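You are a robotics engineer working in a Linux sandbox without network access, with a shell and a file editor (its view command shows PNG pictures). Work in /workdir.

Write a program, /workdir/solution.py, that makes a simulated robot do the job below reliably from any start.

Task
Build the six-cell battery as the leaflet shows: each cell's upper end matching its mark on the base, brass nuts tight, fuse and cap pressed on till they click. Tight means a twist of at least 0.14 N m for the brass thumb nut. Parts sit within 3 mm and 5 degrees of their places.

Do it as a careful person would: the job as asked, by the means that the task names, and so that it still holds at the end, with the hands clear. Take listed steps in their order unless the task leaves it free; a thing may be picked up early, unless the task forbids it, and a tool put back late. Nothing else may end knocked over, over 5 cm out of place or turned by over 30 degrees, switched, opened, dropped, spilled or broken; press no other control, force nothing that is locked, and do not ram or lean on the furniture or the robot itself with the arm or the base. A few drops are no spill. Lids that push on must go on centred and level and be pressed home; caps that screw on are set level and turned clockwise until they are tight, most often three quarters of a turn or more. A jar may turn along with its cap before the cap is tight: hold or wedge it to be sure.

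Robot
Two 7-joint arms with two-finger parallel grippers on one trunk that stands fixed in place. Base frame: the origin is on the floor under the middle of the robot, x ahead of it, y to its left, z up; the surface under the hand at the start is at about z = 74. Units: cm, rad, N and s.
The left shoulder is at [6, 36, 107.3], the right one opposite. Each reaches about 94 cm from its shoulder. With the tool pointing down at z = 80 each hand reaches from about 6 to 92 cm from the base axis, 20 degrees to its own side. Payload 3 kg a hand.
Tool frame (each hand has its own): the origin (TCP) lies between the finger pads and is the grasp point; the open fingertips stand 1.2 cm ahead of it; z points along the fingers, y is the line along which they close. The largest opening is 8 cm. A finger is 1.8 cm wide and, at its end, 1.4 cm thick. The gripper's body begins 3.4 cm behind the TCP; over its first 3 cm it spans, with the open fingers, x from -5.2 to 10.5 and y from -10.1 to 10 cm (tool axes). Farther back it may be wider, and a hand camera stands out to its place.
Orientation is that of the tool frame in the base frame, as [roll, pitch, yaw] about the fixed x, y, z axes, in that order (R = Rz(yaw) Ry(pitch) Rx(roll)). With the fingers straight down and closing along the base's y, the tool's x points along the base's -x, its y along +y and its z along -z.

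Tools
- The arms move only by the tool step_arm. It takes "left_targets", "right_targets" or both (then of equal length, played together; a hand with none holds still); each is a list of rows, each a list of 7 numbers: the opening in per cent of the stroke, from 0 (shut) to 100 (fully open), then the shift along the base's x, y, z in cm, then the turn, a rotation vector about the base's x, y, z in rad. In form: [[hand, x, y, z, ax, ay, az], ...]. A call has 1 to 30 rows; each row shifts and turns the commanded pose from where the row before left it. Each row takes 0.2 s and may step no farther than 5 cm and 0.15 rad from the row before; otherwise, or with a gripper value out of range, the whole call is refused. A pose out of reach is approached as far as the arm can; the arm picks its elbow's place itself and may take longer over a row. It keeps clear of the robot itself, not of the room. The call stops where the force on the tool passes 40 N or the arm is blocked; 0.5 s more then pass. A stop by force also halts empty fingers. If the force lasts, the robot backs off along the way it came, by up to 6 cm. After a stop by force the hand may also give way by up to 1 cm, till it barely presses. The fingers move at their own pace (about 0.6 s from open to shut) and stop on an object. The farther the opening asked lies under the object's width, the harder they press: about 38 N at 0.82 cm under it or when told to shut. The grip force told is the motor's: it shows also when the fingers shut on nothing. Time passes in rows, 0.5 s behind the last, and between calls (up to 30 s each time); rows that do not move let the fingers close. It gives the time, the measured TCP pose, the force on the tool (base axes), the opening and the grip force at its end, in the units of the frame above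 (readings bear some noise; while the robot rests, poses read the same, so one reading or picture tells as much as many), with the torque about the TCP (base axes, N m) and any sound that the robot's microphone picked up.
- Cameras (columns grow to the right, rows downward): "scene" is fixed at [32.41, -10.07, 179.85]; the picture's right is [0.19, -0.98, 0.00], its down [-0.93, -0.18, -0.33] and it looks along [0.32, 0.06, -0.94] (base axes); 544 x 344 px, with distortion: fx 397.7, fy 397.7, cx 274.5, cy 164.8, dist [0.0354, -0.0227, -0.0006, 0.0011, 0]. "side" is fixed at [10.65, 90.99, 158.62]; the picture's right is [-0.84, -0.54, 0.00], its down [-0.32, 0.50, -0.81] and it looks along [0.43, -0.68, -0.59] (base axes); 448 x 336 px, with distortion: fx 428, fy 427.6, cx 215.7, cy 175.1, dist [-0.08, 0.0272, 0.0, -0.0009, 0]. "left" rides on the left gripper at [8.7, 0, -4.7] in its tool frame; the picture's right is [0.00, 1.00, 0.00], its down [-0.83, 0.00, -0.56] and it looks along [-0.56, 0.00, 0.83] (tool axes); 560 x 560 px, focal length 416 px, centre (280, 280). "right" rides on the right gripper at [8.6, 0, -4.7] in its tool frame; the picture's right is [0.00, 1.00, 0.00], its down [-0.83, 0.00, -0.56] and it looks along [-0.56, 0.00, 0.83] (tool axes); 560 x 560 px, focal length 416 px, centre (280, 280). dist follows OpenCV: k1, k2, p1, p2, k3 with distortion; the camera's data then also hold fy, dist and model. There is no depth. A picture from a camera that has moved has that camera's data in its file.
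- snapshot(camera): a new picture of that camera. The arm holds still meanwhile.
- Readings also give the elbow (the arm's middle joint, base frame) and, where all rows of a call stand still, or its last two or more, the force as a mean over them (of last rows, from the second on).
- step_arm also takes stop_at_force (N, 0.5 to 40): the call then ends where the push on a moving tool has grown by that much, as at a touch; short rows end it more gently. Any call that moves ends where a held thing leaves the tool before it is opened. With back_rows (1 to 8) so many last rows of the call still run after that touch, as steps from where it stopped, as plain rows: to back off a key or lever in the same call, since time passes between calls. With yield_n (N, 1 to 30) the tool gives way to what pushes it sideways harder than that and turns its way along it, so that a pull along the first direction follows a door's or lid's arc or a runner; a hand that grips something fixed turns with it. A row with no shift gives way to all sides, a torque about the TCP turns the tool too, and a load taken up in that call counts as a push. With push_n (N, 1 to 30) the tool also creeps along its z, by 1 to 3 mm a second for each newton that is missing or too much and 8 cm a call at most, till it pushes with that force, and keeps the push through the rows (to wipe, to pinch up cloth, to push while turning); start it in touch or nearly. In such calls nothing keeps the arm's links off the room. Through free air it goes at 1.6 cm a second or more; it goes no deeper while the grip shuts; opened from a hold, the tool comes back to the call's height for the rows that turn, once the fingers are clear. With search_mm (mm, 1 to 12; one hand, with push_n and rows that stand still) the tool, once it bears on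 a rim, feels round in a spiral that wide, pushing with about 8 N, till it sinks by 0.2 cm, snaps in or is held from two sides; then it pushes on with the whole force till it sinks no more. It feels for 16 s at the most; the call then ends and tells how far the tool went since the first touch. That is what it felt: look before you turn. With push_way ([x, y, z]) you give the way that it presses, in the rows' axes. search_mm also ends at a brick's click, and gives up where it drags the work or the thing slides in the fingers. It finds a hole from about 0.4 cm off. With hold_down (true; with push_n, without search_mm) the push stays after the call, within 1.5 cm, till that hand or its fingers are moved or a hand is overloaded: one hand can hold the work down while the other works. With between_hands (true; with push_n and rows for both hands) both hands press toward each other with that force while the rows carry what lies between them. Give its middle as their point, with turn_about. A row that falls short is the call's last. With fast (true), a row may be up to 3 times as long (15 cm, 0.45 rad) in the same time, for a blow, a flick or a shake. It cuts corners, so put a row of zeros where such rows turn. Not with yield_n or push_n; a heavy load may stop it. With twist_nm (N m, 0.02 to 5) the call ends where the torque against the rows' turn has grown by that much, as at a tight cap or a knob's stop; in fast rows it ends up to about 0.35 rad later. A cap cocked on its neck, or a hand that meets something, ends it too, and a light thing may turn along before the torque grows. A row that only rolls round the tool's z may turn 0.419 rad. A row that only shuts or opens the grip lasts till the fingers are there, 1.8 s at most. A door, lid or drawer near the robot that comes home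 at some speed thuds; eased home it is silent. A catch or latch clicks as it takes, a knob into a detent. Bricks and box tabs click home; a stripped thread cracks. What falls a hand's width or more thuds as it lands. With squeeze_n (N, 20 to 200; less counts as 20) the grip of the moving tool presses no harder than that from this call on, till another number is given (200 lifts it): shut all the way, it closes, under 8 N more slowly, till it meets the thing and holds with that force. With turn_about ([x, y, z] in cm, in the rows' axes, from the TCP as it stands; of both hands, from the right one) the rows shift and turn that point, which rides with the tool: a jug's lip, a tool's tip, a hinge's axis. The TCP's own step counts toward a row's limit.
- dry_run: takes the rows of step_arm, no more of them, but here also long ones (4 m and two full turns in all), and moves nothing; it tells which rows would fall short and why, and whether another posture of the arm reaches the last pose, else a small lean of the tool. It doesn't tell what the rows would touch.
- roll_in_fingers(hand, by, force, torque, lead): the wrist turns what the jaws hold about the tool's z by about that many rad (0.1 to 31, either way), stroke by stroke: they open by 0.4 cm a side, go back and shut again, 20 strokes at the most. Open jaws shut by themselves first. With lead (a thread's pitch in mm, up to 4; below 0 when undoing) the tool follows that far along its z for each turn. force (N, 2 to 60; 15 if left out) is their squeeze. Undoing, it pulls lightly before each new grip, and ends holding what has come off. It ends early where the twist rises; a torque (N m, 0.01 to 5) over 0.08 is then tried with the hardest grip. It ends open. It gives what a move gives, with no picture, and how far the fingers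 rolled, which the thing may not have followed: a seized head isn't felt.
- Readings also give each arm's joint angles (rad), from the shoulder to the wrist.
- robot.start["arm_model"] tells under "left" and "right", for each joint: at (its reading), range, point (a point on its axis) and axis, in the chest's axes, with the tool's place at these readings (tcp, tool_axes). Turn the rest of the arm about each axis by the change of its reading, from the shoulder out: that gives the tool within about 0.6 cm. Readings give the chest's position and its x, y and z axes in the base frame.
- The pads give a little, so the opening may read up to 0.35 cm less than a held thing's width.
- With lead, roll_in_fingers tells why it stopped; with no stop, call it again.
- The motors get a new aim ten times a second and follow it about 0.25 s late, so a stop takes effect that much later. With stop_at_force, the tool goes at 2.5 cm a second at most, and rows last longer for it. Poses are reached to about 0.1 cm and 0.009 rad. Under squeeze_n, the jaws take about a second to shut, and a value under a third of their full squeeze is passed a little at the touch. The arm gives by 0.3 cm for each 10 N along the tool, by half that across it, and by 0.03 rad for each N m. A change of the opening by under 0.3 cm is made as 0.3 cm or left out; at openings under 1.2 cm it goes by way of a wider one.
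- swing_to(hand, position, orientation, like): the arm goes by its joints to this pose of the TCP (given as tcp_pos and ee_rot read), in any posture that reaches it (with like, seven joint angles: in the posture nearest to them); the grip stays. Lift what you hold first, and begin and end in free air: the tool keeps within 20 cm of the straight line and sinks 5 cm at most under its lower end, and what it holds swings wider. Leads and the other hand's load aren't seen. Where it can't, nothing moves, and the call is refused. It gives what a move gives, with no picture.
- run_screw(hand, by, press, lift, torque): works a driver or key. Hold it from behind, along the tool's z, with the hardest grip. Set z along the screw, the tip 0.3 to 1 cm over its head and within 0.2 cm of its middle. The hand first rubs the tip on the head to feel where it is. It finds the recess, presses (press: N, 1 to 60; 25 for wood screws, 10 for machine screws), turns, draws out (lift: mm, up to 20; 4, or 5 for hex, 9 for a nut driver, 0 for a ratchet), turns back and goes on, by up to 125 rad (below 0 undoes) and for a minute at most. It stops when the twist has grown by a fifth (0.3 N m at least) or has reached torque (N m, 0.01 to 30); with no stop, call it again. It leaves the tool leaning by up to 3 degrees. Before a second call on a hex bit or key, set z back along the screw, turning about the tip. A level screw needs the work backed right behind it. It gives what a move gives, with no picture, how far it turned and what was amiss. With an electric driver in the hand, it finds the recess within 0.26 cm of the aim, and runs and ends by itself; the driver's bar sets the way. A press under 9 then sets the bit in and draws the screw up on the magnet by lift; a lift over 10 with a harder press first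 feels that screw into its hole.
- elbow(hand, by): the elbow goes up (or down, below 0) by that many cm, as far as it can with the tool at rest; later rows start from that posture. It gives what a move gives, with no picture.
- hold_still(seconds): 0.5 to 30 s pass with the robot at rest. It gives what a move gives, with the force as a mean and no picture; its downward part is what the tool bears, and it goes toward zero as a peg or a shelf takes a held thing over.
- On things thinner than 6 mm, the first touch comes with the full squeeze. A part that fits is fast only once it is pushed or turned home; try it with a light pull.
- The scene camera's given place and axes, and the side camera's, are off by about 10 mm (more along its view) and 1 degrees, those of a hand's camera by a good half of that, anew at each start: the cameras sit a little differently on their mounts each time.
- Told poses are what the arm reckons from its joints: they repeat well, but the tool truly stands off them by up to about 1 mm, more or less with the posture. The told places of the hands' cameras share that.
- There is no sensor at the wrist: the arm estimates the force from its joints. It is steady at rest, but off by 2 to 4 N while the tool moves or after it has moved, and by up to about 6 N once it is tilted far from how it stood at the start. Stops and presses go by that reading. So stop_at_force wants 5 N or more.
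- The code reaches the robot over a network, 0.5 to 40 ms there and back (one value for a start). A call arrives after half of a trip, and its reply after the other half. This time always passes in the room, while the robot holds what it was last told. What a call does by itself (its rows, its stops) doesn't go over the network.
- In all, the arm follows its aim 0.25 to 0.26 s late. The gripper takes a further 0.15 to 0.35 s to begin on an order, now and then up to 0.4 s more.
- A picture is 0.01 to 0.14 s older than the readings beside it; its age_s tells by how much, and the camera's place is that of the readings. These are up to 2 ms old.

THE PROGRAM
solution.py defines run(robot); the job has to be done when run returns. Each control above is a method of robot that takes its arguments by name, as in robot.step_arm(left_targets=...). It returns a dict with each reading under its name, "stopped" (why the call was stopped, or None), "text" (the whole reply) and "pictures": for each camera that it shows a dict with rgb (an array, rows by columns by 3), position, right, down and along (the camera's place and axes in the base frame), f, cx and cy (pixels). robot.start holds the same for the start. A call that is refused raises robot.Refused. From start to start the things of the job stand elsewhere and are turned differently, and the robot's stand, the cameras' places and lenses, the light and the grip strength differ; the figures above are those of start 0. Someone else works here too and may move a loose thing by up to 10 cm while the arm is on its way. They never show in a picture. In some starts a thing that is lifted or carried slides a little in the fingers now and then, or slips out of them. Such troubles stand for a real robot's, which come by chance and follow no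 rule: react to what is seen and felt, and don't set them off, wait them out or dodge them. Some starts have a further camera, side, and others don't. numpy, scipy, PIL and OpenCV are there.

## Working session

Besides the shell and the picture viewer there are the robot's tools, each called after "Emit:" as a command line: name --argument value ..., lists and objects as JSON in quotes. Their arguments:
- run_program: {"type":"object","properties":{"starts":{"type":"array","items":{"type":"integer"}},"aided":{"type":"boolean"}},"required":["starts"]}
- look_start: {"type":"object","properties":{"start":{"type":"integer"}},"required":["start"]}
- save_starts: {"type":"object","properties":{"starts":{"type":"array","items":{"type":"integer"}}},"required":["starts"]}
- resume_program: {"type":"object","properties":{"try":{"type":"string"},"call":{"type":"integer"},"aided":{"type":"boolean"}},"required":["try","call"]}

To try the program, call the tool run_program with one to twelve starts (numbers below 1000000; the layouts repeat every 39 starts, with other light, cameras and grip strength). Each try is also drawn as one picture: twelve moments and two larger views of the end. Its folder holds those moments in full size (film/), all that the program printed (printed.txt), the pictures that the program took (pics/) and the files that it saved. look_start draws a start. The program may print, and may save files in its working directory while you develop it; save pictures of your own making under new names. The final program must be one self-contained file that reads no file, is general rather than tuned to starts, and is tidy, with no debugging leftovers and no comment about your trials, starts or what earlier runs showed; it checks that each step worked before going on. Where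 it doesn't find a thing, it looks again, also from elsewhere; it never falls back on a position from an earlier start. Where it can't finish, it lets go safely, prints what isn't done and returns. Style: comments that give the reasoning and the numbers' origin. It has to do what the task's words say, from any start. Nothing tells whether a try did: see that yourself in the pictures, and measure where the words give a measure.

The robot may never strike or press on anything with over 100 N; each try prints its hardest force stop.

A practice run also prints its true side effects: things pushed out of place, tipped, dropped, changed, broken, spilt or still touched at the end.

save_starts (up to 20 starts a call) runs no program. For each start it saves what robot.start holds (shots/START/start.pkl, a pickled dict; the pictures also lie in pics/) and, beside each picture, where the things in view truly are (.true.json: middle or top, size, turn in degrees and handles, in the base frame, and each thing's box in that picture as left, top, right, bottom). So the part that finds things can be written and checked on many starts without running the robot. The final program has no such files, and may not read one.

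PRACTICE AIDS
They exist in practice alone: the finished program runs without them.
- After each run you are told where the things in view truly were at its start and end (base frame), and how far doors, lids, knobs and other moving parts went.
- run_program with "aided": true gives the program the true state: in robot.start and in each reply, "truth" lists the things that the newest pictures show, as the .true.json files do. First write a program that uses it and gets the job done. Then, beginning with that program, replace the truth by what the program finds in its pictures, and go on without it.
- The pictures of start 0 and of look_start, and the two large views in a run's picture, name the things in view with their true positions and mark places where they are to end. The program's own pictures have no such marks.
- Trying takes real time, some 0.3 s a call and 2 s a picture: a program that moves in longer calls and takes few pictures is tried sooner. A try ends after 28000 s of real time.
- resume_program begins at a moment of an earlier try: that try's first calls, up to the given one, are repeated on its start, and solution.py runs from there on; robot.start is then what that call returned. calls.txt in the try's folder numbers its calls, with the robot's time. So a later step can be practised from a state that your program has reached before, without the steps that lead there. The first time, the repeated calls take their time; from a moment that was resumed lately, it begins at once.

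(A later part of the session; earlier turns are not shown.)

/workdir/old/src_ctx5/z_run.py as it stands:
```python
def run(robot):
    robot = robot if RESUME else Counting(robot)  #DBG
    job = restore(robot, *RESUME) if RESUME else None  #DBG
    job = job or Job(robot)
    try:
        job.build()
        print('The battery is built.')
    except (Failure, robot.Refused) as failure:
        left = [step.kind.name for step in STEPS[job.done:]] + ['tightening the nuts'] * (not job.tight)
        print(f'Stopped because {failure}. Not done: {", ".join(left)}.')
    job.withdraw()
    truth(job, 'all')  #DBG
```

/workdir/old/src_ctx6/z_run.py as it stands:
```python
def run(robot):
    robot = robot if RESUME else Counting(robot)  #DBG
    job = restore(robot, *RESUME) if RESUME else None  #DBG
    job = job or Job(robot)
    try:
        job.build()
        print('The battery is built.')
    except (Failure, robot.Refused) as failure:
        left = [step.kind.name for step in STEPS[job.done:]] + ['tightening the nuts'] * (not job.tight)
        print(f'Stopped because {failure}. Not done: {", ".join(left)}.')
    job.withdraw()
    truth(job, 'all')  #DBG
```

```bash
cd /workdir && cat src/h_job.py
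```

```text
# ---------------------------------------------------------------------------
# Handling: looking, taking, setting down
# ---------------------------------------------------------------------------

# The left camera's places (x, y) and the tool's lean for looking the bench over; the right
# ones are mirrored. From 42 cm up, they show every place from several sides.
SURVEY = [(36, 32, 4), (36, 18, 4), (36, 4, 4), (46, 4, -18), (46, 18, -18), (46, 32, -18),
          (62, 32, -18), (62, 18, -18), (62, 4, -18)]
# Each further survey looks from a little elsewhere: a shift, and a turn.
ELSEWHERE = [((0, 0, 0), 0), ((4, 6, -4), -20), ((-2, -5, -6), 15), ((6, 10, 2), 30)]


def camera_at(place, yaw, pitch):
    axes = tool_axes(yaw, lean_toward(yaw, pitch))
    return pose(place - axes @ CAMERA[:3, 3], axes)


def marks_agree(views, base):
    """Whether the marks on the base read as the leaflet has them: red for plus, black for minus."""
    area = block_points((-0.75, 0.75), (MARK_Y - 0.3, MARK_Y + 0.3), (1, 1), 0.15)
    for x, kind in zip(CELL_X, MARKS):
        points = apply(base, area + (x, 0, 0))
        colours = np.hstack([view.colours(view.project(points)[None])[:, view.sees(points)] for view in views])
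        if not colours.size or (likeness(colours, 'red').sum() > likeness(colours, 'black').sum()) != (kind is PLUS):
            return False
    return True


class Handling:
    def __init__(self, robot):
        self.rig = Rig(robot)
        self.arms = [Arm(self.rig, side) for side in ('left', 'right')]
        self.arms[1].other, self.arms[0].other = self.arms
        self.bench = Bench(self.arms)
        self.surveys, self.done = 0, 0

    def go(self, arm, target):
        """Up, across and down to the target, or to the lowest place over it that is 1.5 cm clear."""
        arm.other.park()
        relief = self.bench.relief(arm.load)
        heights = np.maximum(relief.wide, relief.clutter)
        points = np.vstack([HAND, finger_points(arm.opening)])
        if arm.load:
            points = np.vstack([points, apply(arm.held, arm.load.kind.surface[::10])])

        def lack(tool):
            return max(1.5 - headroom(heights, apply(tool, points)), 0)

        target = shifted(target, lack(target) * EZ)
        if distance(arm.aim[:2, 3], target[:2, 3]) > 15 and arm.load is not self.bench.battery:
            # On a long way, keep over a standing cell's height: one may have been moved.
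            heights = np.maximum(heights, 7.6)
        for top in np.arange(min(arm.aim[2, 3], target[2, 3]), 112, 1.0):
            up, over = (at_height(end, max(end[2, 3], top)) for end in (arm.aim, target))
            if not any(lack(tool) > 0.05 for tool in [up, *arm.path(up, over, 1.5)]):
                break
        # A row's pause at each corner keeps the arm from cutting it.
        corners = [corner for corner, end in ((up, arm.aim), (over, target)) if corner[2, 3] > end[2, 3] + 0.01] * 2
        arm.move(*sorted(corners, key=lambda corner: corner is over), target)

    def views_from(self, arm, tool, spread):
        """Two views, from spread cm to both sides of a tool pose, the nearer one first."""
        places = [tool @ pose((0, y, 0)) for y in (-spread, spread)]
        views = []
        for place in sorted(places, key=lambda place: distance(place[:3, 3], arm.aim[:3, 3])):
            # At the end of its reach the arm looks from a little nearer.
            inward = unit((arm.shoulder - place[:3, 3]) * (1, 1, 0))
            self.go(arm, shifted(place, inward * max(1.5 - arm.reach_left(place), 0)))
            views.append(arm.look())
        return views

    def calibrate(self, arm, views):
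        """Learn a camera's white and its mount's error from views all round the base."""
        camera = arm.camera
        camera.white = table_colour([view.rgb for view in views])

        def fitted(guess, views):
            camera.mount = np.eye(4)
            where, share = fit(BASE.shape, views, guess, [1, 1, 0.3, 0.003, 0.003, 0.1],
                               (1.5, 1, 0.5, 0.25, 0.1, 0.05), with_mount=True)
            return where, share * painted_share(BASE, views, where)

        camera.mount = np.eye(4)
        guesses = [guess for guess, _ in proposals(BASE, views, 1)]
        if not guesses:
            raise Trouble('the base was not found')
        middle = guesses[0][:3, 3] + 3 * EZ
        # Turning the wrist shows the mount's error across the tool, leaning it the error along it.
        stands = [(0, 26), (-24, 30), (14, 34), (-12, 24), (-30, 26), (0, 36), (-34, 34)]
        close = []
        for k, wrist in enumerate((-145, -100, -50, 0, 50, 100, 145)[::arm.sign]):
            for pitch, span in stands[k % 3:] + stands[:k % 3]:
                tool = camera_at(middle, arm.bearing(middle) + (wrist - 45 * arm.sign) * DEG, pitch * DEG)
                tool = shifted(tool, -span * (tool @ CAMERA)[:3, 2])
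                hand = apply(tool, np.vstack([HAND, TIP * EZ]))
                # The room isn't mapped yet, so the hand stays high and well short of the leaflets.
                if arm.might_reach(tool) and hand[:, 2].min() > 89 and np.all(hand[:, 0] < 58 + hand[:, 2] / 4):
                    arm.move(tool)
                    close.append(arm.look())
                    break
        views = close + best_views(BASE, views, guesses[0])
        guess = max((guesses[0], guesses[0] @ level((0, 0, 0), np.pi)), key=lambda guess: fitted(guess, views)[1])
        where, score = fitted(guess, views)
        worst = min(painted_share(BASE, [view], where) for view in close)
        log('CAL', arm.side, len(close), round(score, 2), round(worst, 2), difference(np.eye(4), camera.mount), marks_agree(views, where))  #DBG
        if score < BASE.floor or worst < 0.4 or not marks_agree(views, where):
            raise Trouble('the base did not look the same from all sides')
        camera.calibrated = True

    def find_battery(self, views):
        """Find the base with all that is on it so far, and tell its ends apart."""
        before = self.bench.battery
        found = search(BUILT[self.done], views, 1, [], [before.pose] if before else [])
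        if not found:
            raise Trouble('the base was not found')
        # Once parts hide its marks, it is taken to point the way it did.
        ends = [level((*found[0].middle[:2], TABLE), yaw_of(found[0].pose) + flip) for flip in (0, np.pi)]
        ends = [end for end in ends if (end[:3, 0] @ before.pose[:3, 0] > 0 if self.done else marks_agree(views, end))]
        if not ends:
            raise Trouble('the marks on the base could not be read')
        self.bench.battery = found[0]
        self.bench.battery.pose = ends[0]

    def missing(self, kind):
        """How many parts of a kind are neither on the battery, nor in a hand, nor seen on the bench."""
        parts = [*self.bench.loose, *[arm.load for arm in self.arms if arm.load]]
        return sum(step.kind is kind for step in STEPS[self.done:]) - sum(part.kind is kind for part in parts)

    def survey(self, placed=()):
        """Look the whole bench over. placed are parts that may be on the battery, as steps."""
        shift, yaw = ELSEWHERE[self.surveys % len(ELSEWHERE)]
        self.surveys += 1
        views, bench = [], self.bench
        for arm in self.arms[::-1]:
            arm.park()
        for arm in self.arms:
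            own = []
            if not arm.load and arm.opening < STROKE:
                arm.grip(STROKE)
            for x, y, pitch in SURVEY:
                arm.swing(camera_at(np.add((x, y, 116), shift) * (1, arm.sign, 1), arm.sign * yaw * DEG, pitch * DEG))
                own.append(arm.look())
            if not arm.camera.calibrated:
                self.calibrate(arm, own)
            arm.park()
            views += own
        log('SURVEYED')  #DBG
        self.find_battery(views)
        known = [bench.battery, *[Part(step.kind, step.place(bench.battery.pose, step.seat)) for step in placed]]
        bench.loose = []
        for kind in KIT:
            bench.loose += search(kind, views, self.missing(kind), known + bench.loose)
        # What is not found upright may have toppled.
        for kind in (*CELLS, *SMALL):
            bench.loose += search(kind, views, self.missing(kind), known + bench.loose,
                                  lie=kind.lie(pose(axes=turn(np.pi / 2 * EY))))
        bench.room = Room(views, known + bench.loose)
        report(self)  #DBG

    def inspect(self, arm, grasp):
        """Measure a part from close by."""
        part = grasp.part
        arm.opening = max(grasp.opening, 6)
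        views = self.views_from(arm, grasp.tool @ pose((0, 0, -9)), 4)
        where, score = match(part.kind, views, part.pose, 0.6, self.bench.hiding(part))
        log('INSPECT', part.kind.name, round(score, 2), where[:3, 3], round(tilt_of(where) / DEG), difference(part.pose, where))  #DBG
        if score < part.kind.floor:
            raise Trouble(f'the {part.kind.name} is no longer where it was')
        # The camera looks at a slant, so an error in height is one in place too; a shelf's height is exact.
        frame = part.kind.rest_frame(where)
        shelf = TABLE + min(SHELVES[:2], key=lambda shelf: abs(TABLE + shelf - frame[2, 3]))
        if part.kind in SMALL and tilt_of(frame) < 5 * DEG and abs(shelf - frame[2, 3]) < 0.25:
            where = part.kind.flat(where, shelf)
            where = fit(part.kind.shape, views, where, [0.3, 0.3, 1e-3, 1e-4, 1e-4, 0.05 if part.kind.alike else 1e-3],
                        (0.3, 0.15, 0.07), self.bench.hiding(part), part.kind.rest_frame(where))[0]
        part.pose, part.inspected = where, True

    def take(self, arm, grasp):
        part = grasp.part
        before = grasp.tool @ pose((0, 0, -3))
        arm.opening = grasp.opening
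        self.go(arm, before)
        if not arm.move(before, stop_at_force=8):
            self.bench.blocked.append(apply(grasp.tool, (0, 2, TIP)))
            raise Trouble(f'the hand did not get to the {part.kind.name}')
        # One more look, from so near that little can change before the fingers shut.
        view, hidden_by = arm.look(), self.bench.hiding(part)
        where, share = fit(part.kind.shape, [view], part.pose, [0.2, 0.2, 0.003, 0.001, 0.001, 0.01],
                           (0.2, 0.1, 0.05), hidden_by, level(part.middle, 0))
        score = share * painted_share(part.kind, [view], where, hidden_by)
        if view.sees(part.points, hidden_by).mean() < 0.3:
            where, score = part.pose, 1.0
        log('TAKE', arm.side, part.kind.name, round(score, 2), 'cost', round(grasp.cost, 1), 'lean', round(lean_of(grasp.tool) / DEG), grasp.square, difference(part.pose, where))  #DBG
        if score < 0.5 * part.kind.floor:
            raise Trouble(f'the {part.kind.name} is no longer where it was')
        tool = shifted(grasp.tool, apply(where, part.kind.middle) - part.middle)
        if not arm.move(tool, pace=1, stop_at_force=7):
            if distance(arm.pose[:3, 3], tool[:3, 3]) > 0.35:
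                self.bench.blocked += list(apply(tool, [(0, y, TIP) for y in (-2, 2)]))
                arm.move(before)
                raise Trouble(f'the fingers met something beside the {part.kind.name}')
            arm.move(arm.aim @ pose((0, 0, -0.1)))
        as_it_lay = inverse(arm.pose) @ where
        width = arm.grip(0, squeeze_n=200)
        log('GRIP', width, grasp.width)  #DBG
        # Held by two edges, a part reads wider; the pads give by up to 0.35.
        if not max(grasp.width - 0.5, 0.25) < width < grasp.width + 0.8:
            arm.grip(grasp.opening)
            arm.move(before)
            raise Trouble(f'the fingers did not get hold of the {part.kind.name}')
        # The jaws centre the part between them; along them it stays where it was.
        off = apply(as_it_lay, part.kind.middle) - apply(grasp.held, part.kind.middle)
        arm.load, arm.held = part, shifted(grasp.held, off * (1, 0, 1) * grasp.square)
        if part is not self.bench.battery:
            self.bench.loose.remove(part)
            # Slowly, until a cell is out of its rack.
            arm.move(shifted(arm.aim, 3.5 * EZ), pace=1.2)
            self.measure_load(arm, as_it_lay)

    def measure_load(self, arm, *other_guesses):
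        """See how the part sits in the fingers. Gives the view, with the part hiding what is behind it."""
        view, kind = arm.look(past_load=False), arm.load.kind
        pads = view.tool @ pose((0, 0, 0.6))
        # A cell or the fuse may be partly in its hole.
        hidden_by = self.bench.battery.solids(-0.06) if kind in (*CELLS, FUSE) else ()

        def fitted(held, spread, frame=pads):
            where, share = fit(kind.shape, [view], view.tool @ held, spread, (0.3, 0.15, 0.07, 0.04), hidden_by, frame)
            return inverse(view.tool) @ where, share * painted_share(kind, [view], where, hidden_by)

        # Between flat pads a part can slide along them and swing about the line of closing.
        slid = [pose((x, 0, 0.6 + z), turn(swing * EY)) @ pose((0, 0, -0.6)) @ arm.held
                for swing in (0, 0.12, -0.12, 0.3, -0.3, 0.6, -0.6) for x, z in ((0, 0), (0, 0.5), (0.5, 0), (-0.5, 0))]
        held, score = arm.held, 0.0
        if kind in SMALL:
            # One view tells a small part's distance and lean poorly. They are known better from
            # how it was taken, unless it has done more than slide down.
            up = (view.tool @ arm.held)[:3, 2]
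            across = unit(np.cross(pads[:3, 1], up))
            frame = pose(pads[:3, 3], np.column_stack([across, np.cross(up, across), up]))
            held, score = fitted(arm.held, [0.002, 0.05, 0.2, 0.001, 0.001, 0.02 if kind.alike else 0.001], frame)
            score *= 1.3
        k = -1  #DBG
        for k, guess in enumerate([slid[0], *other_guesses, *slid[1:]]):
            if score > 1.4 * kind.floor:
                break
            askew = 0.1 if 0 < k <= len(other_guesses) else 0.01
            found, merit = fitted(guess, [0.3, 0.1, 0.3, askew, 0.1, askew])
            # A small box looks much the same after a swing, so a swing has to earn its place.
            merit *= 1 - 0.6 * min(np.linalg.norm(difference(arm.held, found)[3:]), 0.6) * (k > len(other_guesses))
            held, score = max((held, score), (found, merit), key=lambda fit: fit[1])
        change = inverse(arm.held @ pose(kind.middle)) @ held @ pose(kind.middle)  #DBG
        log('HELD', kind.name, round(score, 2), k, difference(np.eye(4), change))  #DBG
        if score < 0.6 * kind.floor:
            raise Trouble(f'the {kind.name} could not be made out in the fingers')
        arm.held = held
        view.solids += Part(kind, view.tool @ held).solids()
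        return view

    def let_go(self, arm):
        if arm.load:
            arm.load = None
            arm.grip(arm.width + 1.3)
        arm.move(shifted(arm.aim, 3 * EZ), pace=1.5)

    def set_down(self, arm, tool):
        part = arm.load
        self.go(arm, tool)
        if part is not self.bench.battery:
            # It may have slid on the way. Then the tool stops that much higher; a swing needs a new plan.
            before = arm.held
            self.measure_load(arm)
            if part.kind in CELLS and np.linalg.norm(difference(before, arm.held)[3:]) > 5 * DEG:
                return
            low = [apply(tool @ held, part.kind.corners)[:, 2].min() for held in (before, arm.held)]
            tool = shifted(tool, max(low[0] - low[1], 0) * EZ)
        arm.move(shifted(tool, 0.05 * EZ), pace=0.5, stop_at_force=6)
        part.pose = part.kind.flat(arm.pose @ arm.held, TABLE)
        part.inspected = False
        log('DOWN', part.kind.name, part.pose[:3, 3], round(yaw_of(part.pose) / DEG))  #DBG
        if part is not self.bench.battery:
            self.bench.loose.append(part)
        self.let_go(arm)
```

```bash
cd /workdir && cat src/i_build.py src/z_run.py
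```

```text
# ---------------------------------------------------------------------------
# Building the battery
# ---------------------------------------------------------------------------

# The posts' thread moves a nut by this much for each turn; a stroke uses most of the wrist's range.
PITCH, NUT_STROKE = 0.08, 300 * DEG
# The TCP over a nut's underside, so that the fingertips keep 2 mm off the cover, and the opening round it.
NUT_GRIP, NUT_OPENING = 1.4 * EZ, 3.0
# The task asks for 0.14 N m; half as much again allows for the robot's estimate of it.
TIGHT = 0.22
# Where a part is aimed when it didn't go in: off by most of the 1 mm that the chamfers catch, and
# first across the line of closing, which is the way that the camera looks and measures worst.
AIMS = [(0, 0), (0, 0), (0.09, 0), (-0.09, 0), (0.18, 0), (-0.18, 0), (0, 0.09), (0, -0.09)]


class Job(Handling):
    def __init__(self, robot):
        super().__init__(robot)
        # Whether the bench has to be looked over, and whether this step's part has been let go in its place.
        self.stale, self.released = True, False
        self.tight = False

    def locate(self, views, hidden_by=(), firm=False):
        """Measure the battery. Once the cover is on, it is the top that matters, not the base.

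        firm takes its height and level as known, which leaves less doubt about its place."""
        battery = self.bench.battery
        covered = any(step.kind is COVER for step in STEPS[:self.done])
        shape = [prism for prism in battery.kind.shape if prism.high > 8.9 or not covered]
        hidden_by = [*hidden_by, *self.bench.hiding(battery)]
        guess = level((*battery.pose[:2, 3], TABLE), yaw_of(battery.pose))
        spread = np.array([1, 1, 0.002, 1e-4, 1e-4, 0.1] if firm else [1, 1, 0.5, 0.015, 0.015, 0.1])
        where, score = guess, 0.0
        for reaches in ((0.6, 0.3, 0.15, 0.07, 0.05), (1.8, 1.2, 0.6, 0.3, 0.15, 0.07, 0.05)):
            found, share = fit(shape, views, guess, spread * reaches[0], reaches, hidden_by,
                               guess @ pose((0, 0, 9 * covered)))
            where, score = max((where, score), (found, share * painted_share(battery.kind, views, found, hidden_by)),
                               key=lambda fit: fit[1])
            if score > 2.5 * battery.kind.floor:
                break
        log('LOCATE', len(views), round(share, 2), round(score, 2), where[:3, 3], difference(battery.pose, where))  #DBG
        if score < battery.kind.floor:
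            raise Trouble('the battery is no longer where it was')
        battery.pose = where

    def height_of(self, step, where):
        """How high the higher foot of a part stands over the base's underside."""
        return apply(inverse(self.bench.battery.pose), step.feet(where))[:, 2].max()

    def put_on(self, arm, step):
        """Put the part in the hand in its place. False if that can't be done as it is held."""
        battery = self.bench.battery
        for aim in AIMS:
            put = self.bench.best_put(arm, step)
            log('PUT', arm.side, step.kind.name, aim, put)  #DBG
            if not put:
                return False
            spin, release = put

            def tool_at(z):
                tool = step.place(battery.pose, z, spin) @ inverse(arm.held)
                return shifted(tool, aim[0] * np.cross(tool[:3, 1], EZ) + aim[1] * tool[:3, 1])

            over = max(step.mouth, POST_TOP) + 1.0
            views = self.views_from(arm, tool_at(over) @ pose((0, 0, -2.5)), 6)
            self.locate(views, firm=step.kind in SMALL)
            self.go(arm, tool_at(over))
            self.measure_load(arm)
            arm.move(tool_at(over))
            if not arm.move(tool_at(step.mouth + 0.45), pace=1, stop_at_force=8):
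                continue
            # Part and battery are now in one picture, so the camera's errors are the same for both.
            self.locate([*views, self.measure_load(arm)], firm=step.kind in SMALL)
            arm.settle(tool_at(step.mouth + 0.45), step.feet(arm.held))
            log('AT', apply(inverse(battery.pose), step.feet(arm.pose @ arm.held)).ravel())  #DBG
            # The arm gives by 0.03 cm for each newton, so it is aimed that much past the seat.
            last = release if release > step.seat else step.seat - 0.03 * step.force - 0.1
            first = step.mouth - 2 * step.bite if step.kind.long else last
            self.rig.heard = ''
            arm.move(shifted(arm.aim, (first - step.mouth - 0.45) * EZ), pace=0.2, stop_at_force=step.force)
            # A strip that has missed a post swings in the fingers with hardly any force, so look.
            self.measure_load(arm)
            height = self.height_of(step, arm.pose @ arm.held)
            log('IN', round(height, 2), 'snap' in self.rig.heard)  #DBG
            if height < step.mouth - step.bite:
                if step.kind.long:
                    now = self.height_of(step, arm.aim @ arm.held)
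                    arm.move(shifted(arm.aim, (last - now) * EZ), pace=0.5, stop_at_force=step.force)
                    log('DOWN TO', round(self.height_of(step, arm.pose @ arm.held), 2))  #DBG
                self.released = True
                if step.kind is NUT:
                    # Of the 0.5 cm down to the cover, half is enough to have it safely on the thread.
                    arm.load = None
                    self.run_down(arm, self.stroke(arm, (arm.pose @ arm.held)[:3, 3], NUT_STROKE)[0], 0.2)
                self.let_go(arm)
                return True
            arm.move(shifted(arm.aim, 1.5 * EZ), pace=0.5)
        return False

    def over_battery(self, step, z, arm=None, yaws=(0, 1, 2, 3), x=None):
        """The handiest arm and upright tool pose at a height over a step's place, clear of the posts."""
        battery, relief = self.bench.battery.pose, self.bench.relief()
        options = []
        for other, k in itertools.product(self.arms, yaws):
            place = apply(battery, (step.x if x is None else x, 0, z))
            tool = pose(place, tool_axes(yaw_of(battery) + k * np.pi / 2))
            if other.might_reach(tool) and headroom(relief.wide, apply(tool, HAND)) > 0.1:
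                turn_to = abs(other.wrist_turn(tool) - other.wrist_turn(other.aim))
                options.append((strain(other, tool) + 0.1 * turn_to + other.parked, other, tool))
        if not options:
            raise Trouble(f'no hand can get over the {step.kind.name}')
        return min(options, key=lambda option: option[0])[1:]

    def seen_on(self, step):
        """The pose in which this step's part is seen on the battery, or None."""
        battery, kind = self.bench.battery, step.kind
        arm, tool = self.over_battery(step, max(step.seat, 5) + 9.5, yaws=(1, 3) if kind in (FUSE, CAP) else (0, 2))
        arm.opening = STROKE
        views = self.views_from(arm, tool, 6)
        self.locate(views, Part(kind, step.place(battery.pose, step.seat)).solids(), kind in (FUSE, CAP))
        hidden_by = [prism.solid(battery.pose, -0.06) for prism in battery.kind.shape]
        best = None, 0.0
        for z in np.arange(step.seat, step.mouth + 0.1, 0.4):
            guess = step.place(battery.pose, z)
            where, share = fit(kind.shape, views, guess, [0.1, 0.1, 0.3, 0.02, 0.05, 0.02 if kind.alike else 0.001],
                               (0.25, 0.12, 0.06), hidden_by, guess @ inverse(step.upright))
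            best = max(best, (where, share * painted_share(kind, views, where, hidden_by)), key=lambda fit: fit[1])
            if best[1] > 1.7 * kind.floor:
                break
        log('SEEN', kind.name, round(best[1], 2), best[0] is not None and apply(inverse(battery.pose), step.feet(best[0])).ravel())  #DBG
        return best[0] if best[1] > 0.6 * kind.floor else None

    def press(self, step, where, force):
        """Push a part home with the shut fingertips, a strip at its higher end."""
        feet = apply(inverse(self.bench.battery.pose), step.feet(where))
        x = 4 * np.sign(feet[feet[:, 2].argmax(), 0]) if step.kind.long else step.x
        x = FUSE_X if step.kind is BOARD and x > 0 else x
        top = max(prism.high for prism in step.shape if np.abs(prism.points[:, 0] - x).min() < 1.1)
        arm, tool = self.over_battery(step, top + TIP, yaws=(1, 3) if step.kind in (FUSE, CAP) else (0, 2), x=x)
        above = shifted(tool, (feet[:, 2].max() - step.seat + 0.8) * EZ)
        arm.opening = 0
        self.go(arm, above)
        arm.move(above, stop_at_force=8)
        arm.move(shifted(tool, -(0.03 * force + 0.1) * EZ), pace=0.2, stop_at_force=force)
        log('PRESSED', force, round(arm.pose[2, 3] - tool[2, 3], 2), 'snap' in self.rig.heard)  #DBG
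        arm.move(above)

    def check(self, step):
        """Whether this step's part is in its place, after pressing it home if need be."""
        for force in (20, 28, 34, None):
            where = self.seen_on(step)
            if where is None:
                return False
            over = self.height_of(step, where) - step.seat
            over -= QUICK * (step.kind is NUT)  #DBG
            # A nut is tightened later, and the next strip pushes the link strip down.
            seated = over < {NUT: 0.42, LINK: 2.0}.get(step.kind, 0.22)
            if seated and (step.kind not in (FUSE, CAP) or 'snap' in self.rig.heard or force is None):
                return True
            if force and step.kind is NUT:
                self.screw_down(step, 0.25)
            elif force:
                self.press(step, where, force)
        raise Failure(f'the {step.kind.name} stays {over:.1f} cm over its seat')

    def see_nut(self, arm, guess):
        """The nut between the open fingers: the middle of its underside."""
        view = arm.look()
        where, share = fit(NUT.shape, [view], pose(guess), [0.2, 0.2, 0.1, 0.003, 0.003, 0.001], (0.25, 0.12, 0.05, 0.03))
        score = share * painted_share(NUT, [view], where)
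        log('NUT', round(score, 2), apply(inverse(self.bench.battery.pose), where[:3, 3]))  #DBG
        if score < 0.4 * NUT.floor:
            raise Trouble('the nut is not where it was')
        # One view tells the height poorly, but the nut can't be under its seat.
        return np.maximum(where[:3, 3], (-np.inf, -np.inf, self.bench.battery.pose[2, 3] + NUT_SEAT))

    def grip_nut(self, arm, nut, angle, squeeze):
        """Shut the fingers on the nut, with the wrist turned back for a stroke of that angle."""
        arm.move(pose(nut + NUT_GRIP, arm.aim[:3, :3]))
        arm.move(pose(nut + NUT_GRIP, arm.upright(nut, angle / 2)))
        arm.grip(0, squeeze_n=squeeze)

    def stroke(self, arm, nut, angle, pace=0.41, twist=0.3):
        """Turn the nut in the fingers clockwise and open them.

        Gives where the nut is then, and whether the twist stopped the stroke."""
        # 4 N from above make the thread catch. A row that only rolls the tool may turn 0.419 rad.
        arm.move(shifted(arm.aim, -0.12 * EZ))
        count = int(angle / pace) + 1
        before = arm.pose  #DBG
        free = arm.follow([arm.aim @ level((0, 0, 0), angle * (k + 1) / count) for k in range(count)], twist_nm=twist)
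        log('STROKE', round(angle, 2), free, round(wrap(yaw_of(before) - yaw_of(arm.pose)), 2), arm.reading('gripper_force'))  #DBG
        arm.grip(NUT_OPENING)
        return self.see_nut(arm, nut - PITCH * angle / (2 * np.pi) * EZ), not free

    def run_down(self, arm, nut, depth):
        """Screw the nut between the open fingers so much further down its post.

        The lightest grip slips on a seated nut before the battery turns along."""
        count = int(depth / PITCH * 2 * np.pi / NUT_STROKE + 0.9)
        for _ in range(count):
            if QUICK: break  #DBG
            angle = min(depth / PITCH * 2 * np.pi / count, NUT_STROKE)
            self.grip_nut(arm, nut, angle, 20)
            nut, _ = self.stroke(arm, nut, angle)
        return nut

    def reach_for_nut(self, step):
        """Bring open fingers round a nut on its post. Gives the arm, the nut's place and its gap over the cover."""
        where = self.seen_on(step)
        if where is None:
            raise Trouble('a nut was not seen on its post')
        arm, _ = self.over_battery(step, step.seat + 1.4)
        tool = pose(where[:3, 3] + NUT_GRIP, arm.upright(where[:3, 3], 0))
        arm.opening = NUT_OPENING
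        self.go(arm, tool)
        arm.move(tool, pace=1, stop_at_force=8)
        return arm, self.see_nut(arm, where[:3, 3]), self.height_of(step, where) - step.seat

    def screw_down(self, step, gap):
        """Screw a nut down till about that gap is left under it."""
        arm, nut, now = self.reach_for_nut(step)
        self.run_down(arm, nut, now - gap)
        self.let_go(arm)

    def tighten(self, step):
        """Seat a nut, then turn it with the hardest grip till the twist has stopped the wrist twice.

        The strokes are short, as the battery may turn along from some 0.25 N m on. A weak grip
        slips at about that twist, so a nut that stays seated through all rounds is tight as well."""
        arm, nut, gap = self.reach_for_nut(step)
        nut, stops = self.run_down(arm, nut, gap + PITCH / 4), 0
        for _ in range(6):
            self.grip_nut(arm, nut, 0, 200)
            nut, stopped = self.stroke(arm, nut, 0.7, 0.14, TIGHT)
            truth(self, 'nut')  #DBG
            stops += stopped
            if stops == 2:
                break
            if not stopped:
                nut = self.run_down(arm, nut, 0.8 * PITCH)
        self.let_go(arm)
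        where = self.seen_on(step)
        if where is None or self.height_of(step, where) > step.seat + 0.12:
            raise Trouble('a nut did not come down on the cover')

    def tighten_nuts(self):
        """The stack rests on the cells, 2 cm inside the posts, so one nut alone would lever its far
        end up. Hence neither is tightened before the other is nearly down, and the first one again."""
        first, second = [step for step in STEPS if step.kind is NUT]
        if QUICK: self.tight = True; return True  #DBG
        self.screw_down(second, PITCH / 2)
        for step in (first, second, first):
            self.tighten(step)
        self.tight = True
        return True

    def fetch(self, step, parts):
        """One move toward having one of the parts in a hand."""
        pick = self.bench.next_pick(step, parts)
        if not pick:
            raise Trouble(f'there is no way to take the {parts[0].kind.name}')
        _, arm, grasp = pick
        log('PICK', round(pick[0], 2), arm.side, grasp.part.kind.name)  #DBG
        if grasp.part.inspected:
            self.take(arm, grasp)
        else:
            self.inspect(arm, grasp)

    def set_aside(self, arm, step):
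        spot = self.bench.staging_spot(arm, step)
        if not spot:
            raise Trouble(f'there is no room to set the {arm.load.kind.name} down')
        log('STAGE', round(spot[0], 2))  #DBG
        self.set_down(arm, spot[1])

    def holder(self):
        return next((arm for arm in self.arms if arm.load), None)

    def place_base(self):
        """One move toward having the base where both hands can work on it. True when it is."""
        if RESUME: return True  #DBG
        site = self.bench.better_site()
        if site and not site[1].part.inspected:
            self.inspect(*site[:2])
            return False
        if site:
            arm, grasp, tool = site
            self.take(arm, grasp)
            try:
                self.set_down(arm, tool)
            finally:
                self.stale = True
        return True

    def clear_site(self):
        """One move toward having no part so near the base that the battery would hem it in."""
        if RESUME: return True  #DBG
        if self.holder():
            self.set_aside(self.holder(), None)
            return False
        parts = [part for part in self.bench.hemmed_in() if self.bench.any_pick(part, self.bench.relief(part))]
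        if parts:
            self.fetch(None, parts)
        return not parts

    def advance(self):
        """One move toward the next step's part being in its place. True when it is."""
        step, arm = STEPS[self.done], self.holder()
        if self.released:
            if not self.check(step):
                self.released = False
                raise Trouble(f'the {step.kind.name} did not stay in its place')
            self.done, self.released = self.done + 1, False
            self.bench.battery.kind = BUILT[self.done]
            truth(self, step.kind.name)  #DBG
            return True
        if not arm:
            parts = [part for part in self.bench.loose if part.kind is step.kind]
            if not parts:
                raise Trouble(f'the {step.kind.name} was not found')
            # A toppled one comes first, before the battery grows and hems it in.
            self.fetch(step, [part for part in parts if toppled(part.pose)] or parts)
        elif arm.load.kind is not step.kind or not self.put_on(arm, step):
            self.set_aside(arm, step)
        return False

    def persist(self, move):
        """Repeat a move until it says that it is done, looking the bench over after any trouble."""
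        troubles = []
        for _ in range(30):
            checkpoint(self)  #DBG
            try:
                if self.stale:
                    self.survey(STEPS[self.done:][:self.released])
                    self.stale = False
                for arm in self.arms:
                    arm.straighten()
                if move():
                    return
            except (Trouble, self.rig.robot.Refused) as trouble:
                log('TROUBLE', trouble)  #DBG
                truth(self, 'all')  #DBG
                self.stale = True
                troubles.append(str(trouble))
                if len(troubles) > 5:
                    break
        raise Failure(troubles[-1] if troubles else 'the moves led nowhere')

    def build(self):
        self.persist(self.place_base)
        self.persist(self.clear_site)
        for step in STEPS[self.done:]:
            if step.kind is FUSE and not self.tight:
                self.persist(self.tighten_nuts)
            self.persist(self.advance)

    def withdraw(self):
        """Set down whatever a hand still holds, and take both hands well clear."""
        for arm in self.arms:
            spot = arm.load and self.bench.staging_spot(arm, None)
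            if spot:
                self.set_down(arm, spot[1])
            arm.park()
def run(robot):
    robot = prepare(robot)  #DBG
    job = Job(robot)
    restore(job)  #DBG
    try:
        job.build()
        print('The battery is built.')
    except (Failure, robot.Refused) as failure:
        left = [step.kind.name for step in STEPS[job.done:]] + ['tightening the nuts'] * (not job.tight)
        print(f'Stopped because {failure}. Not done: {", ".join(left)}.')
    job.withdraw()
    truth(job, 'all')  #DBG
```

```bash
cd /workdir && cat src/_dbg.py dev.py build.py sm lg ls_ tmp/sub.py tlying2.py; ls; ls runs 2>/dev/null | tail -20
```

```text
import pickle as _pickle, time as _time, re as _re
np.set_printoptions(precision=3, suppress=True, linewidth=200)
_T0 = _time.time()
_KEPT = []
def log(*a):
    with open('log.txt', 'a') as f:
        print(f'{_time.time()-_T0:6.1f}', *a, file=f)
def brief(r, a=None):
    sides = [s for s in ('left', 'right') if a is None or s + '_targets' in a or a.get('hand') == s]
    t = r.get('text', '')
    extra = [l for l in t.split('\n') if not _re.match(r'(left|right)[_ ]|time_s|chest', l)]
    return f"t={r.get('time_s')} " + ' '.join(f"{s[0].upper()}{r.get(s+'_tcp_pos')} F{r.get(s+'_ft_force')} w{r.get(s+'_width')} J{np.round(r.get(s+'_joint angles'),1).tolist()}" for s in sides) + ' | ' + ' / '.join(extra)[:700]
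def keep(arm, picture):
    _KEPT.append(dict(side=arm.side, pic={k: v for k, v in picture.items() if k != 'rgb'}, tool=arm.pose, width=arm.width, mount=arm.camera.mount.copy(), white=arm.camera.white))
    _pickle.dump(_KEPT, open('kept.pkl', 'wb'))
    log('    picture', len(_KEPT) - 1, arm.side)
QUICK = False
def report(job):
    b = job.bench
    log('FOUND', ' '.join(f"{p.kind.name[:5]}{np.round(p.middle,1)}t{tilt_of(p.pose)/DEG:.0f}s{getattr(p,'score',0):.2f}" for p in (b.battery, *b.loose)))
    _pickle.dump(dict(parts=[(p.kind.name, p.pose) for p in (b.battery, *b.loose)], room=b.room.__dict__,
                      cameras={a.side: (a.camera.mount, a.camera.white) for a in job.arms}), open(f'bench{job.surveys}.pkl', 'wb'))
def truth(job, word):
    r = job.rig.robot.snapshot(camera='scene')
    if 'truth' in r:
        log('TRUTH', ' '.join(f"{t['name'].replace('battery ','').replace('lithium ','').replace('brass thumb ','')}{t['centre']}y{t.get('yaw',0):.0f}t{t.get('tilt')}" for t in r['truth'] if any(w in t['name'] for w in (('battery base', 'link', 'cell', 'contact', 'battery cover', 'brass', 'fuse', 'socket cap') if word == 'all' else (word.split()[-1], 'battery base')))))
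class Counting:
    def __init__(self, robot, first=0):
        self._robot, self.calls, self.Refused, self.start = robot, first, robot.Refused, robot.start
        globals()["_T0"] = _time.time()
    def __getattr__(self, name):
        def call(**k):
            self.calls += 1
            if _time.time() - _T0 > LIMIT and not getattr(Counting, 'over', 0):
                Counting.over = 1
                raise Failure('out of real time')
            r = getattr(self._robot, name)(**k)
            if name == 'dry_run' and 'every row' not in r['text']: log('    DRY', r['text'][:200].replace('\n', ' '))
            return r
        return call
LIMIT = 1500
def _pack(p):
    return p and (BUILT.index(p.kind) if p.kind in BUILT else p.kind.name, {k: v for k, v in p.__dict__.items() if k != 'kind'})
def _unpack(t):
    if not t: return None
    p = Part(BUILT[t[0]] if isinstance(t[0], int) else [k for k in KIT if k.name == t[0]][0], None)
    p.__dict__.update(t[1])
    return p
def checkpoint(job):
    b, n = job.bench, job.rig.robot.calls
    if b.room is None: return
    log('STATE', n, job.done)
    _pickle.dump(dict(job={k: v for k, v in job.__dict__.items() if k not in ('rig', 'arms', 'bench')}, heard=job.rig.heard[-2000:],
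        battery=_pack(b.battery), loose=[_pack(p) for p in b.loose], blocked=b.blocked, room=f'bench{job.surveys}.pkl',
        arms=[dict(opening=a.opening, camera=a.camera.__dict__, load=_pack(a.load), held=a.held, biases=a.biases, aim=a.aim) for a in job.arms]), open(f'state{n}.pkl', 'wb'))
def prepare(robot):
    robot = Counting(robot, RESUME[1] if RESUME else 0)
    if RESUME:
        l, r = robot.snapshot(camera='left'), robot.snapshot(camera='right')
        robot.start = {**robot.hold_still(seconds=0.5), 'pictures': {**l['pictures'], **r['pictures']}}
    return robot
def restore(job):
    if not RESUME: return
    folder, n = RESUME
    s = _pickle.load(open(f'{folder}/state{n}.pkl', 'rb')); b = job.bench
    job.__dict__.update(s['job']); job.rig.heard = s['heard']
    b.battery, b.loose, b.blocked = _unpack(s['battery']), [_unpack(t) for t in s['loose']], s['blocked']
    b.room = Room.__new__(Room); b.room.__dict__ = _pickle.load(open(f"{folder}/{s['room']}", 'rb'))['room']
    for a, t in zip(job.arms, s['arms']):
        a.opening, a.load, a.held, a.biases = t["opening"], _unpack(t["load"]), t["held"], t["biases"] if len(t["biases"]) > 1 else a.biases
        a.aim = a.pose if t["aim"] is None or distance(t["aim"][:3, 3], a.pose[:3, 3]) > 0.3 else t["aim"]; a.camera.__dict__.update(t['camera'])
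        if a.load and a.load.kind in BUILT: a.load = b.battery
    report(job)
    return job
RESUME = None
import glob,pickle,json,sys,os
exec("".join(open(f).read() for f in sorted(glob.glob("/workdir/src/[a-y]_*.py"))))
QUICK=False
def log(*a): pass
from mont import mont
np.set_printoptions(precision=3,suppress=True,linewidth=160)
def draw(view,shape,where,scale=2,reach=None,crop=True,hidden=(),img=None):
    im=cv2.resize(view.rgb[:,:,::-1],None,fx=scale,fy=scale,interpolation=cv2.INTER_CUBIC) if img is None else img
    f=find_edges(view,shape,where,reach or 0.05,hidden)
    px=view.project(apply(where,f[:,:3]))
    for p,r in zip(px,f):
        ok=r[7]>0.25 and abs(r[8])<1
        cv2.circle(im,tuple(np.round(((p+0.5)*scale-0.5)*16).astype(int)),12,(0,255,0) if ok else (255,0,255),-1,cv2.LINE_AA,4)
    if crop and len(px):
        lo=np.maximum((px.min(0)-15)*scale,0).astype(int); hi=((px.max(0)+15)*scale).astype(int)
        im=im[lo[1]:hi[1],lo[0]:hi[0]]
    return im
def rectify(view,where,z,xr,yr,res=0.01):
    xs=np.arange(xr[0],xr[1],res); ys=np.arange(yr[1],yr[0],-res)
    X,Y=np.meshgrid(xs,ys); P=np.stack([X,Y,0*X+z],-1)
    px=view.project(apply(where,P)).astype(np.float32)
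    return cv2.remap(view.rgb[:,:,::-1].copy(),px,None,cv2.INTER_CUBIC)
def grid(im,xr,yr,res,step=1.0):
    im=im.copy()
    for x in np.arange(np.ceil(xr[0]/step)*step,xr[1],step):
        c=int(round((x-xr[0])/res)); im[::4,min(c,im.shape[1]-1)]=(255,255,0); cv2.putText(im,f'{x:g}',(c+2,10),0,0.35,(255,255,0),1)
    for y in np.arange(np.ceil(yr[0]/step)*step,yr[1],step):
        r=int(round((yr[1]-y)/res)); im[min(r,im.shape[0]-1),::4]=(255,255,0); cv2.putText(im,f'{y:g}',(2,r-2),0,0.35,(255,255,0),1)
    return im
def loadpic(path):
    d=json.load(open(path+'.json')); d['rgb']=cv2.imread(path+'.png')[:,:,::-1].copy(); return d
def tune(make,par,views,guess,spread,rng=0.12,rounds=2,keys=None,hidden=()):
    par=dict(par); w,q=fit(make(**par),views,guess,spread,hidden_by=hidden)
    for it in range(rounds):
        for k in keys or par:
            vals=par[k]+np.linspace(-rng,rng,13)/(1+it); cs=[]
            for v in vals:
                if v<0 and k.startswith('r'): cs.append(9); continue
                sh=make(**{**par,k:v})
                w2,_=fit(sh,views,w,spread,(0.08,),hidden_by=hidden)
                f=np.vstack([find_edges(V,sh,w2,0.05,hidden) for V in views])
                cs.append(np.sum(f[:,7]*np.minimum(np.abs(f[:,8]),1.5))/f[:,7].sum())
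            par[k]=float(vals[np.argmin(cs)])
            w,q=fit(make(**par),views,w,spread,(0.1,0.05),hidden_by=hidden)
    print({k:round(v,3) for k,v in par.items()},'q',round(q,2),'cost',round(min(cs),3),w[:3,3],rotvec_of(w[:3,:3])/DEG)
    return par,w
def kept(run):
    d=sorted(glob.glob(f'/workdir/runs/{run}*'))[0]
    K=pickle.load(open(d+'/kept.pkl','rb'))
    fs=sorted([f for f in glob.glob(d+'/pics/*_left.png')+glob.glob(d+'/pics/*_right.png')],key=lambda f:int(os.path.basename(f).split('_')[0]))
    fs=fs[-len(K):]; V=[]; cams={'left':Camera(),'right':Camera()}
    for k,f in zip(K,fs):
        p=dict(k['pic'],rgb=cv2.imread(f)[:,:,::-1].copy())
        cams[k['side']].mount=k['mount']; cams[k['side']].white=k.get('white',cams[k['side']].white)
        v=View(p,cams[k['side']],finger_solids(k['tool'],k['width'])); v.side=k['side']; v.width=k['width']; v.file=f; V.append(v)
    return V
def loglines(run): return open(sorted(glob.glob(f'/workdir/runs/{run}*'))[0]+'/log.txt').read().splitlines()
def pics_between(run,t0,t1):
    return [int(l.split()[2]) for l in loglines(run) if len(l.split())>2 and l.split()[1]=='picture' and t0<float(l.split()[0])<t1]
def pics_before(run,pattern):
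    import re
    out=[];last=None
    for l in loglines(run):
        w=l.split()
        if len(w)>2 and w[1]=='picture': last=int(w[2])
        elif re.search(pattern,l): out.append((last,l))
    return out
import sys,glob
# python3 build.py [experiment.py] [--final]
final='--final' in sys.argv
args=[a for a in sys.argv[1:] if not a.startswith('--')]
parts=[open(f).read() for f in sorted(glob.glob('/workdir/src/[a-y]_*.py'))]
tail="".join(open(a).read() for a in args) if args else open('/workdir/src/z_run.py').read()
if not final: parts.insert(1,open('/workdir/src/_dbg.py').read())
s=''.join(p.rstrip('\n')+'\n\n\n' for p in parts)+tail
opt=dict(a[2:].split('=') for a in sys.argv[1:] if a.startswith('--') and '=' in a)
if 'resume' in opt:
    r,n=opt['resume'].split(':'); r=sorted(glob.glob(f'/workdir/runs/{r}*'))[0]; s=s.replace('RESUME = None',f'RESUME = ({r!r}, {n})'); print(r,n)
if '--quick' in sys.argv: s=s.replace('QUICK = False','QUICK = True')
if 'limit' in opt: s=s.replace('LIMIT = 1500','LIMIT = '+opt['limit'])
if final: s=''.join(l for l in s.splitlines(True) if not l.rstrip().endswith('#DBG'))
open('/workdir/solution.py','w').write(s)
compile(s,'solution.py','exec'); print(len(s.splitlines()),'lines')
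#!/usr/bin/env python3
# one-line-per-step summary of runs
import sys,glob,re
for d in sorted(glob.glob('/workdir/runs/'+sys.argv[1]+'*')):
    out=[]; 
    for l in open(d+'/log.txt'):
        w=l.split()
        if len(w)<2: continue
        if w[1]=='PUT' and 'None' not in l: out.append(w[3][:2]+('' if '(0, 0)' in l else "'"))
        elif w[1]=='IN' and out and out[-1][:2] in('nu','fu','ca'): out[-1]+=w[2]+('*' if w[3]=='True' else '')
        elif w[1]=='TROUBLE': out.append('['+' '.join(w[2:]).replace('the ','')[:34]+']')
        elif w[1]=='DOWN' and w[2]!='TO': out.append('v'+w[2][:2])
        elif w[1]=='PRESSED': out.append('P'+w[2]+('*' if w[4]=='True' else ''))
    print(d[-2:] if d[-3]=='t' else d.split('start')[-1],w[0],' '.join(out))
#!/bin/bash
d=$(ls -d /workdir/runs/${1:-*}* | sort | tail -1)
sed -E "s/ \| stops so far: [0-9]+, the hardest at [0-9]+ N//; s/step_arm \{//; s/_targets//; s/np.float64//g" $d/log.txt
#!/bin/bash
/workdir/lg $1 | grep -vE "^ *[0-9.]+     ('|picture|\+|swing)" | cut -c1-${2:-170}
def sub(f, a, b, n=1):
    f='/workdir/src/'+f; s=open(f).read(); assert s.count(a)>=1, (f,a); assert n!=1 or s.count(a)==1,(f,a,s.count(a)); open(f,'w').write(s.replace(a,b))
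def between(f, a, b, new):
    f='/workdir/src/'+f; s=open(f).read(); i=s.index(a); j=s.index(b,i) if b else len(s); open(f,'w').write(s[:i]+new+s[j:])
from dev import *
import time
src=open('tplan.py').read(); exec(src[src.index('class FakeRobot'):src.index('def room_of')])
def bench_of(run,n):
    d=sorted(glob.glob(f'/workdir/runs/{run}*'))[0]
    s=pickle.load(open(f'{d}/state{n}.pkl','rb')); arms=fake_arms(); b=Bench(arms)
    b.battery,b.loose=_unpack(s['battery']),[_unpack(t) for t in s['loose']]
    b.room=Room.__new__(Room); b.room.__dict__=pickle.load(open(f"{d}/{s['room']}",'rb'))['room']; return b
exec(open('src/_dbg.py').read().replace("def log(*a):","def log_(*a):"))
if __name__=='__main__':
  for run,mid,ax in (('035_start57',[70.47,-37.45,75.05],[-.921,.39,0]),('035_start61',[78.77,-33.25,75.05],[.871,-.492,0])):
    n=[l.split()[2] for l in loglines(run) if 'STATE' in l][-1]; b=bench_of(run,n)
    lie=PLUS.lie(pose(axes=turn(np.pi/2*EY)))
    p=Part(PLUS,level((*mid[:2],74),np.arctan2(ax[1],ax[0]))@lie); b.loose.append(p); print(p.middle,p.pose[:3,2])
    t=time.time(); K=b.picks(p,b.relief(p),False); print([(round(c,1),a.side,round(lean_of(g.tool)/DEG),round(lean_of(inverse(g.held))/DEG),g.width.round(1)) for c,a,g in K[:8]],time.time()-t)
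    c,a,g=b.next_pick(STEPS[4],[p]); print(c,g.part.kind.name)
    for lie,tool in restings(PLUS,g.held,3.3): print(tilt_of(lie)/DEG,lean_of(tool)/DEG,tool[:3,3],apply(tool,HAND)[:,2].min(), tilt_of(tool@g.held)/DEG)
    a.load,a.held=p,g.held; b.loose.remove(p); a.rig.readings={a.side+'_width':2.05}; t=time.time()
    s=b.staging_spot(a,STEPS[4]); print(s[0],s[1][:3,3],s[1][:3,2],a.wrist(s[1]),time.time()-t)
  for kind in (NUT,CAP,FUSE):
    for r in (np.pi/2*EX,np.pi/2*EY,np.pi*EX):
        p=Part(kind,level((55,0,74),0.3)@kind.lie(pose(axes=turn(r)))); g=min(grasps(p,False),key=lambda g:g.cost)
        print(kind.name,r,round(g.cost,1),round(lean_of(g.tool)/DEG),round(g.width,1),[(round(tilt_of(l)/DEG),round(lean_of(t)/DEG),round(tilt_of(t@g.held)/DEG)) for l,t in restings(kind,g.held,g.opening)])
  for kind in KIT:
    for pitch in (0,23,-39):
        g=Grasp(Part(kind,pose(74*EZ)),HOLDS[kind][0],pitch*DEG,np.zeros(2))
        print(kind.name,pitch,[(round(tilt_of(l)/DEG),round(lean_of(t)/DEG),round(tilt_of(t@g.held)/DEG)) for l,t in restings(kind,g.held,g.opening)],end='; ')
    print()
unpack=_unpack
build.py
dev.py
ds.py
exp
lg
lib0.py
ls_
mont.py
old
pics
runs
shots
slips.py
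sm
solution.py
src
start0
t1.py
t2.py
t3.py
t4.py
t5.py
t6.py
t7.py
tab.py
tbuilt.py
tfind.py
tfuse.py
tgrey.py
tl.py
tleaf.py
tlying.py
tlying2.py
tmp
tplan.py
troom.py
tview.py
zstat.py
035_start55
035_start56
035_start57
035_start58
035_start59
035_start60
035_start61
035_start62
036_start55
036_start56
036_start57
036_start58
036_start59
036_start61
036_start63
036_start64
036_start65
036_start66
036_start67
036_start68
```

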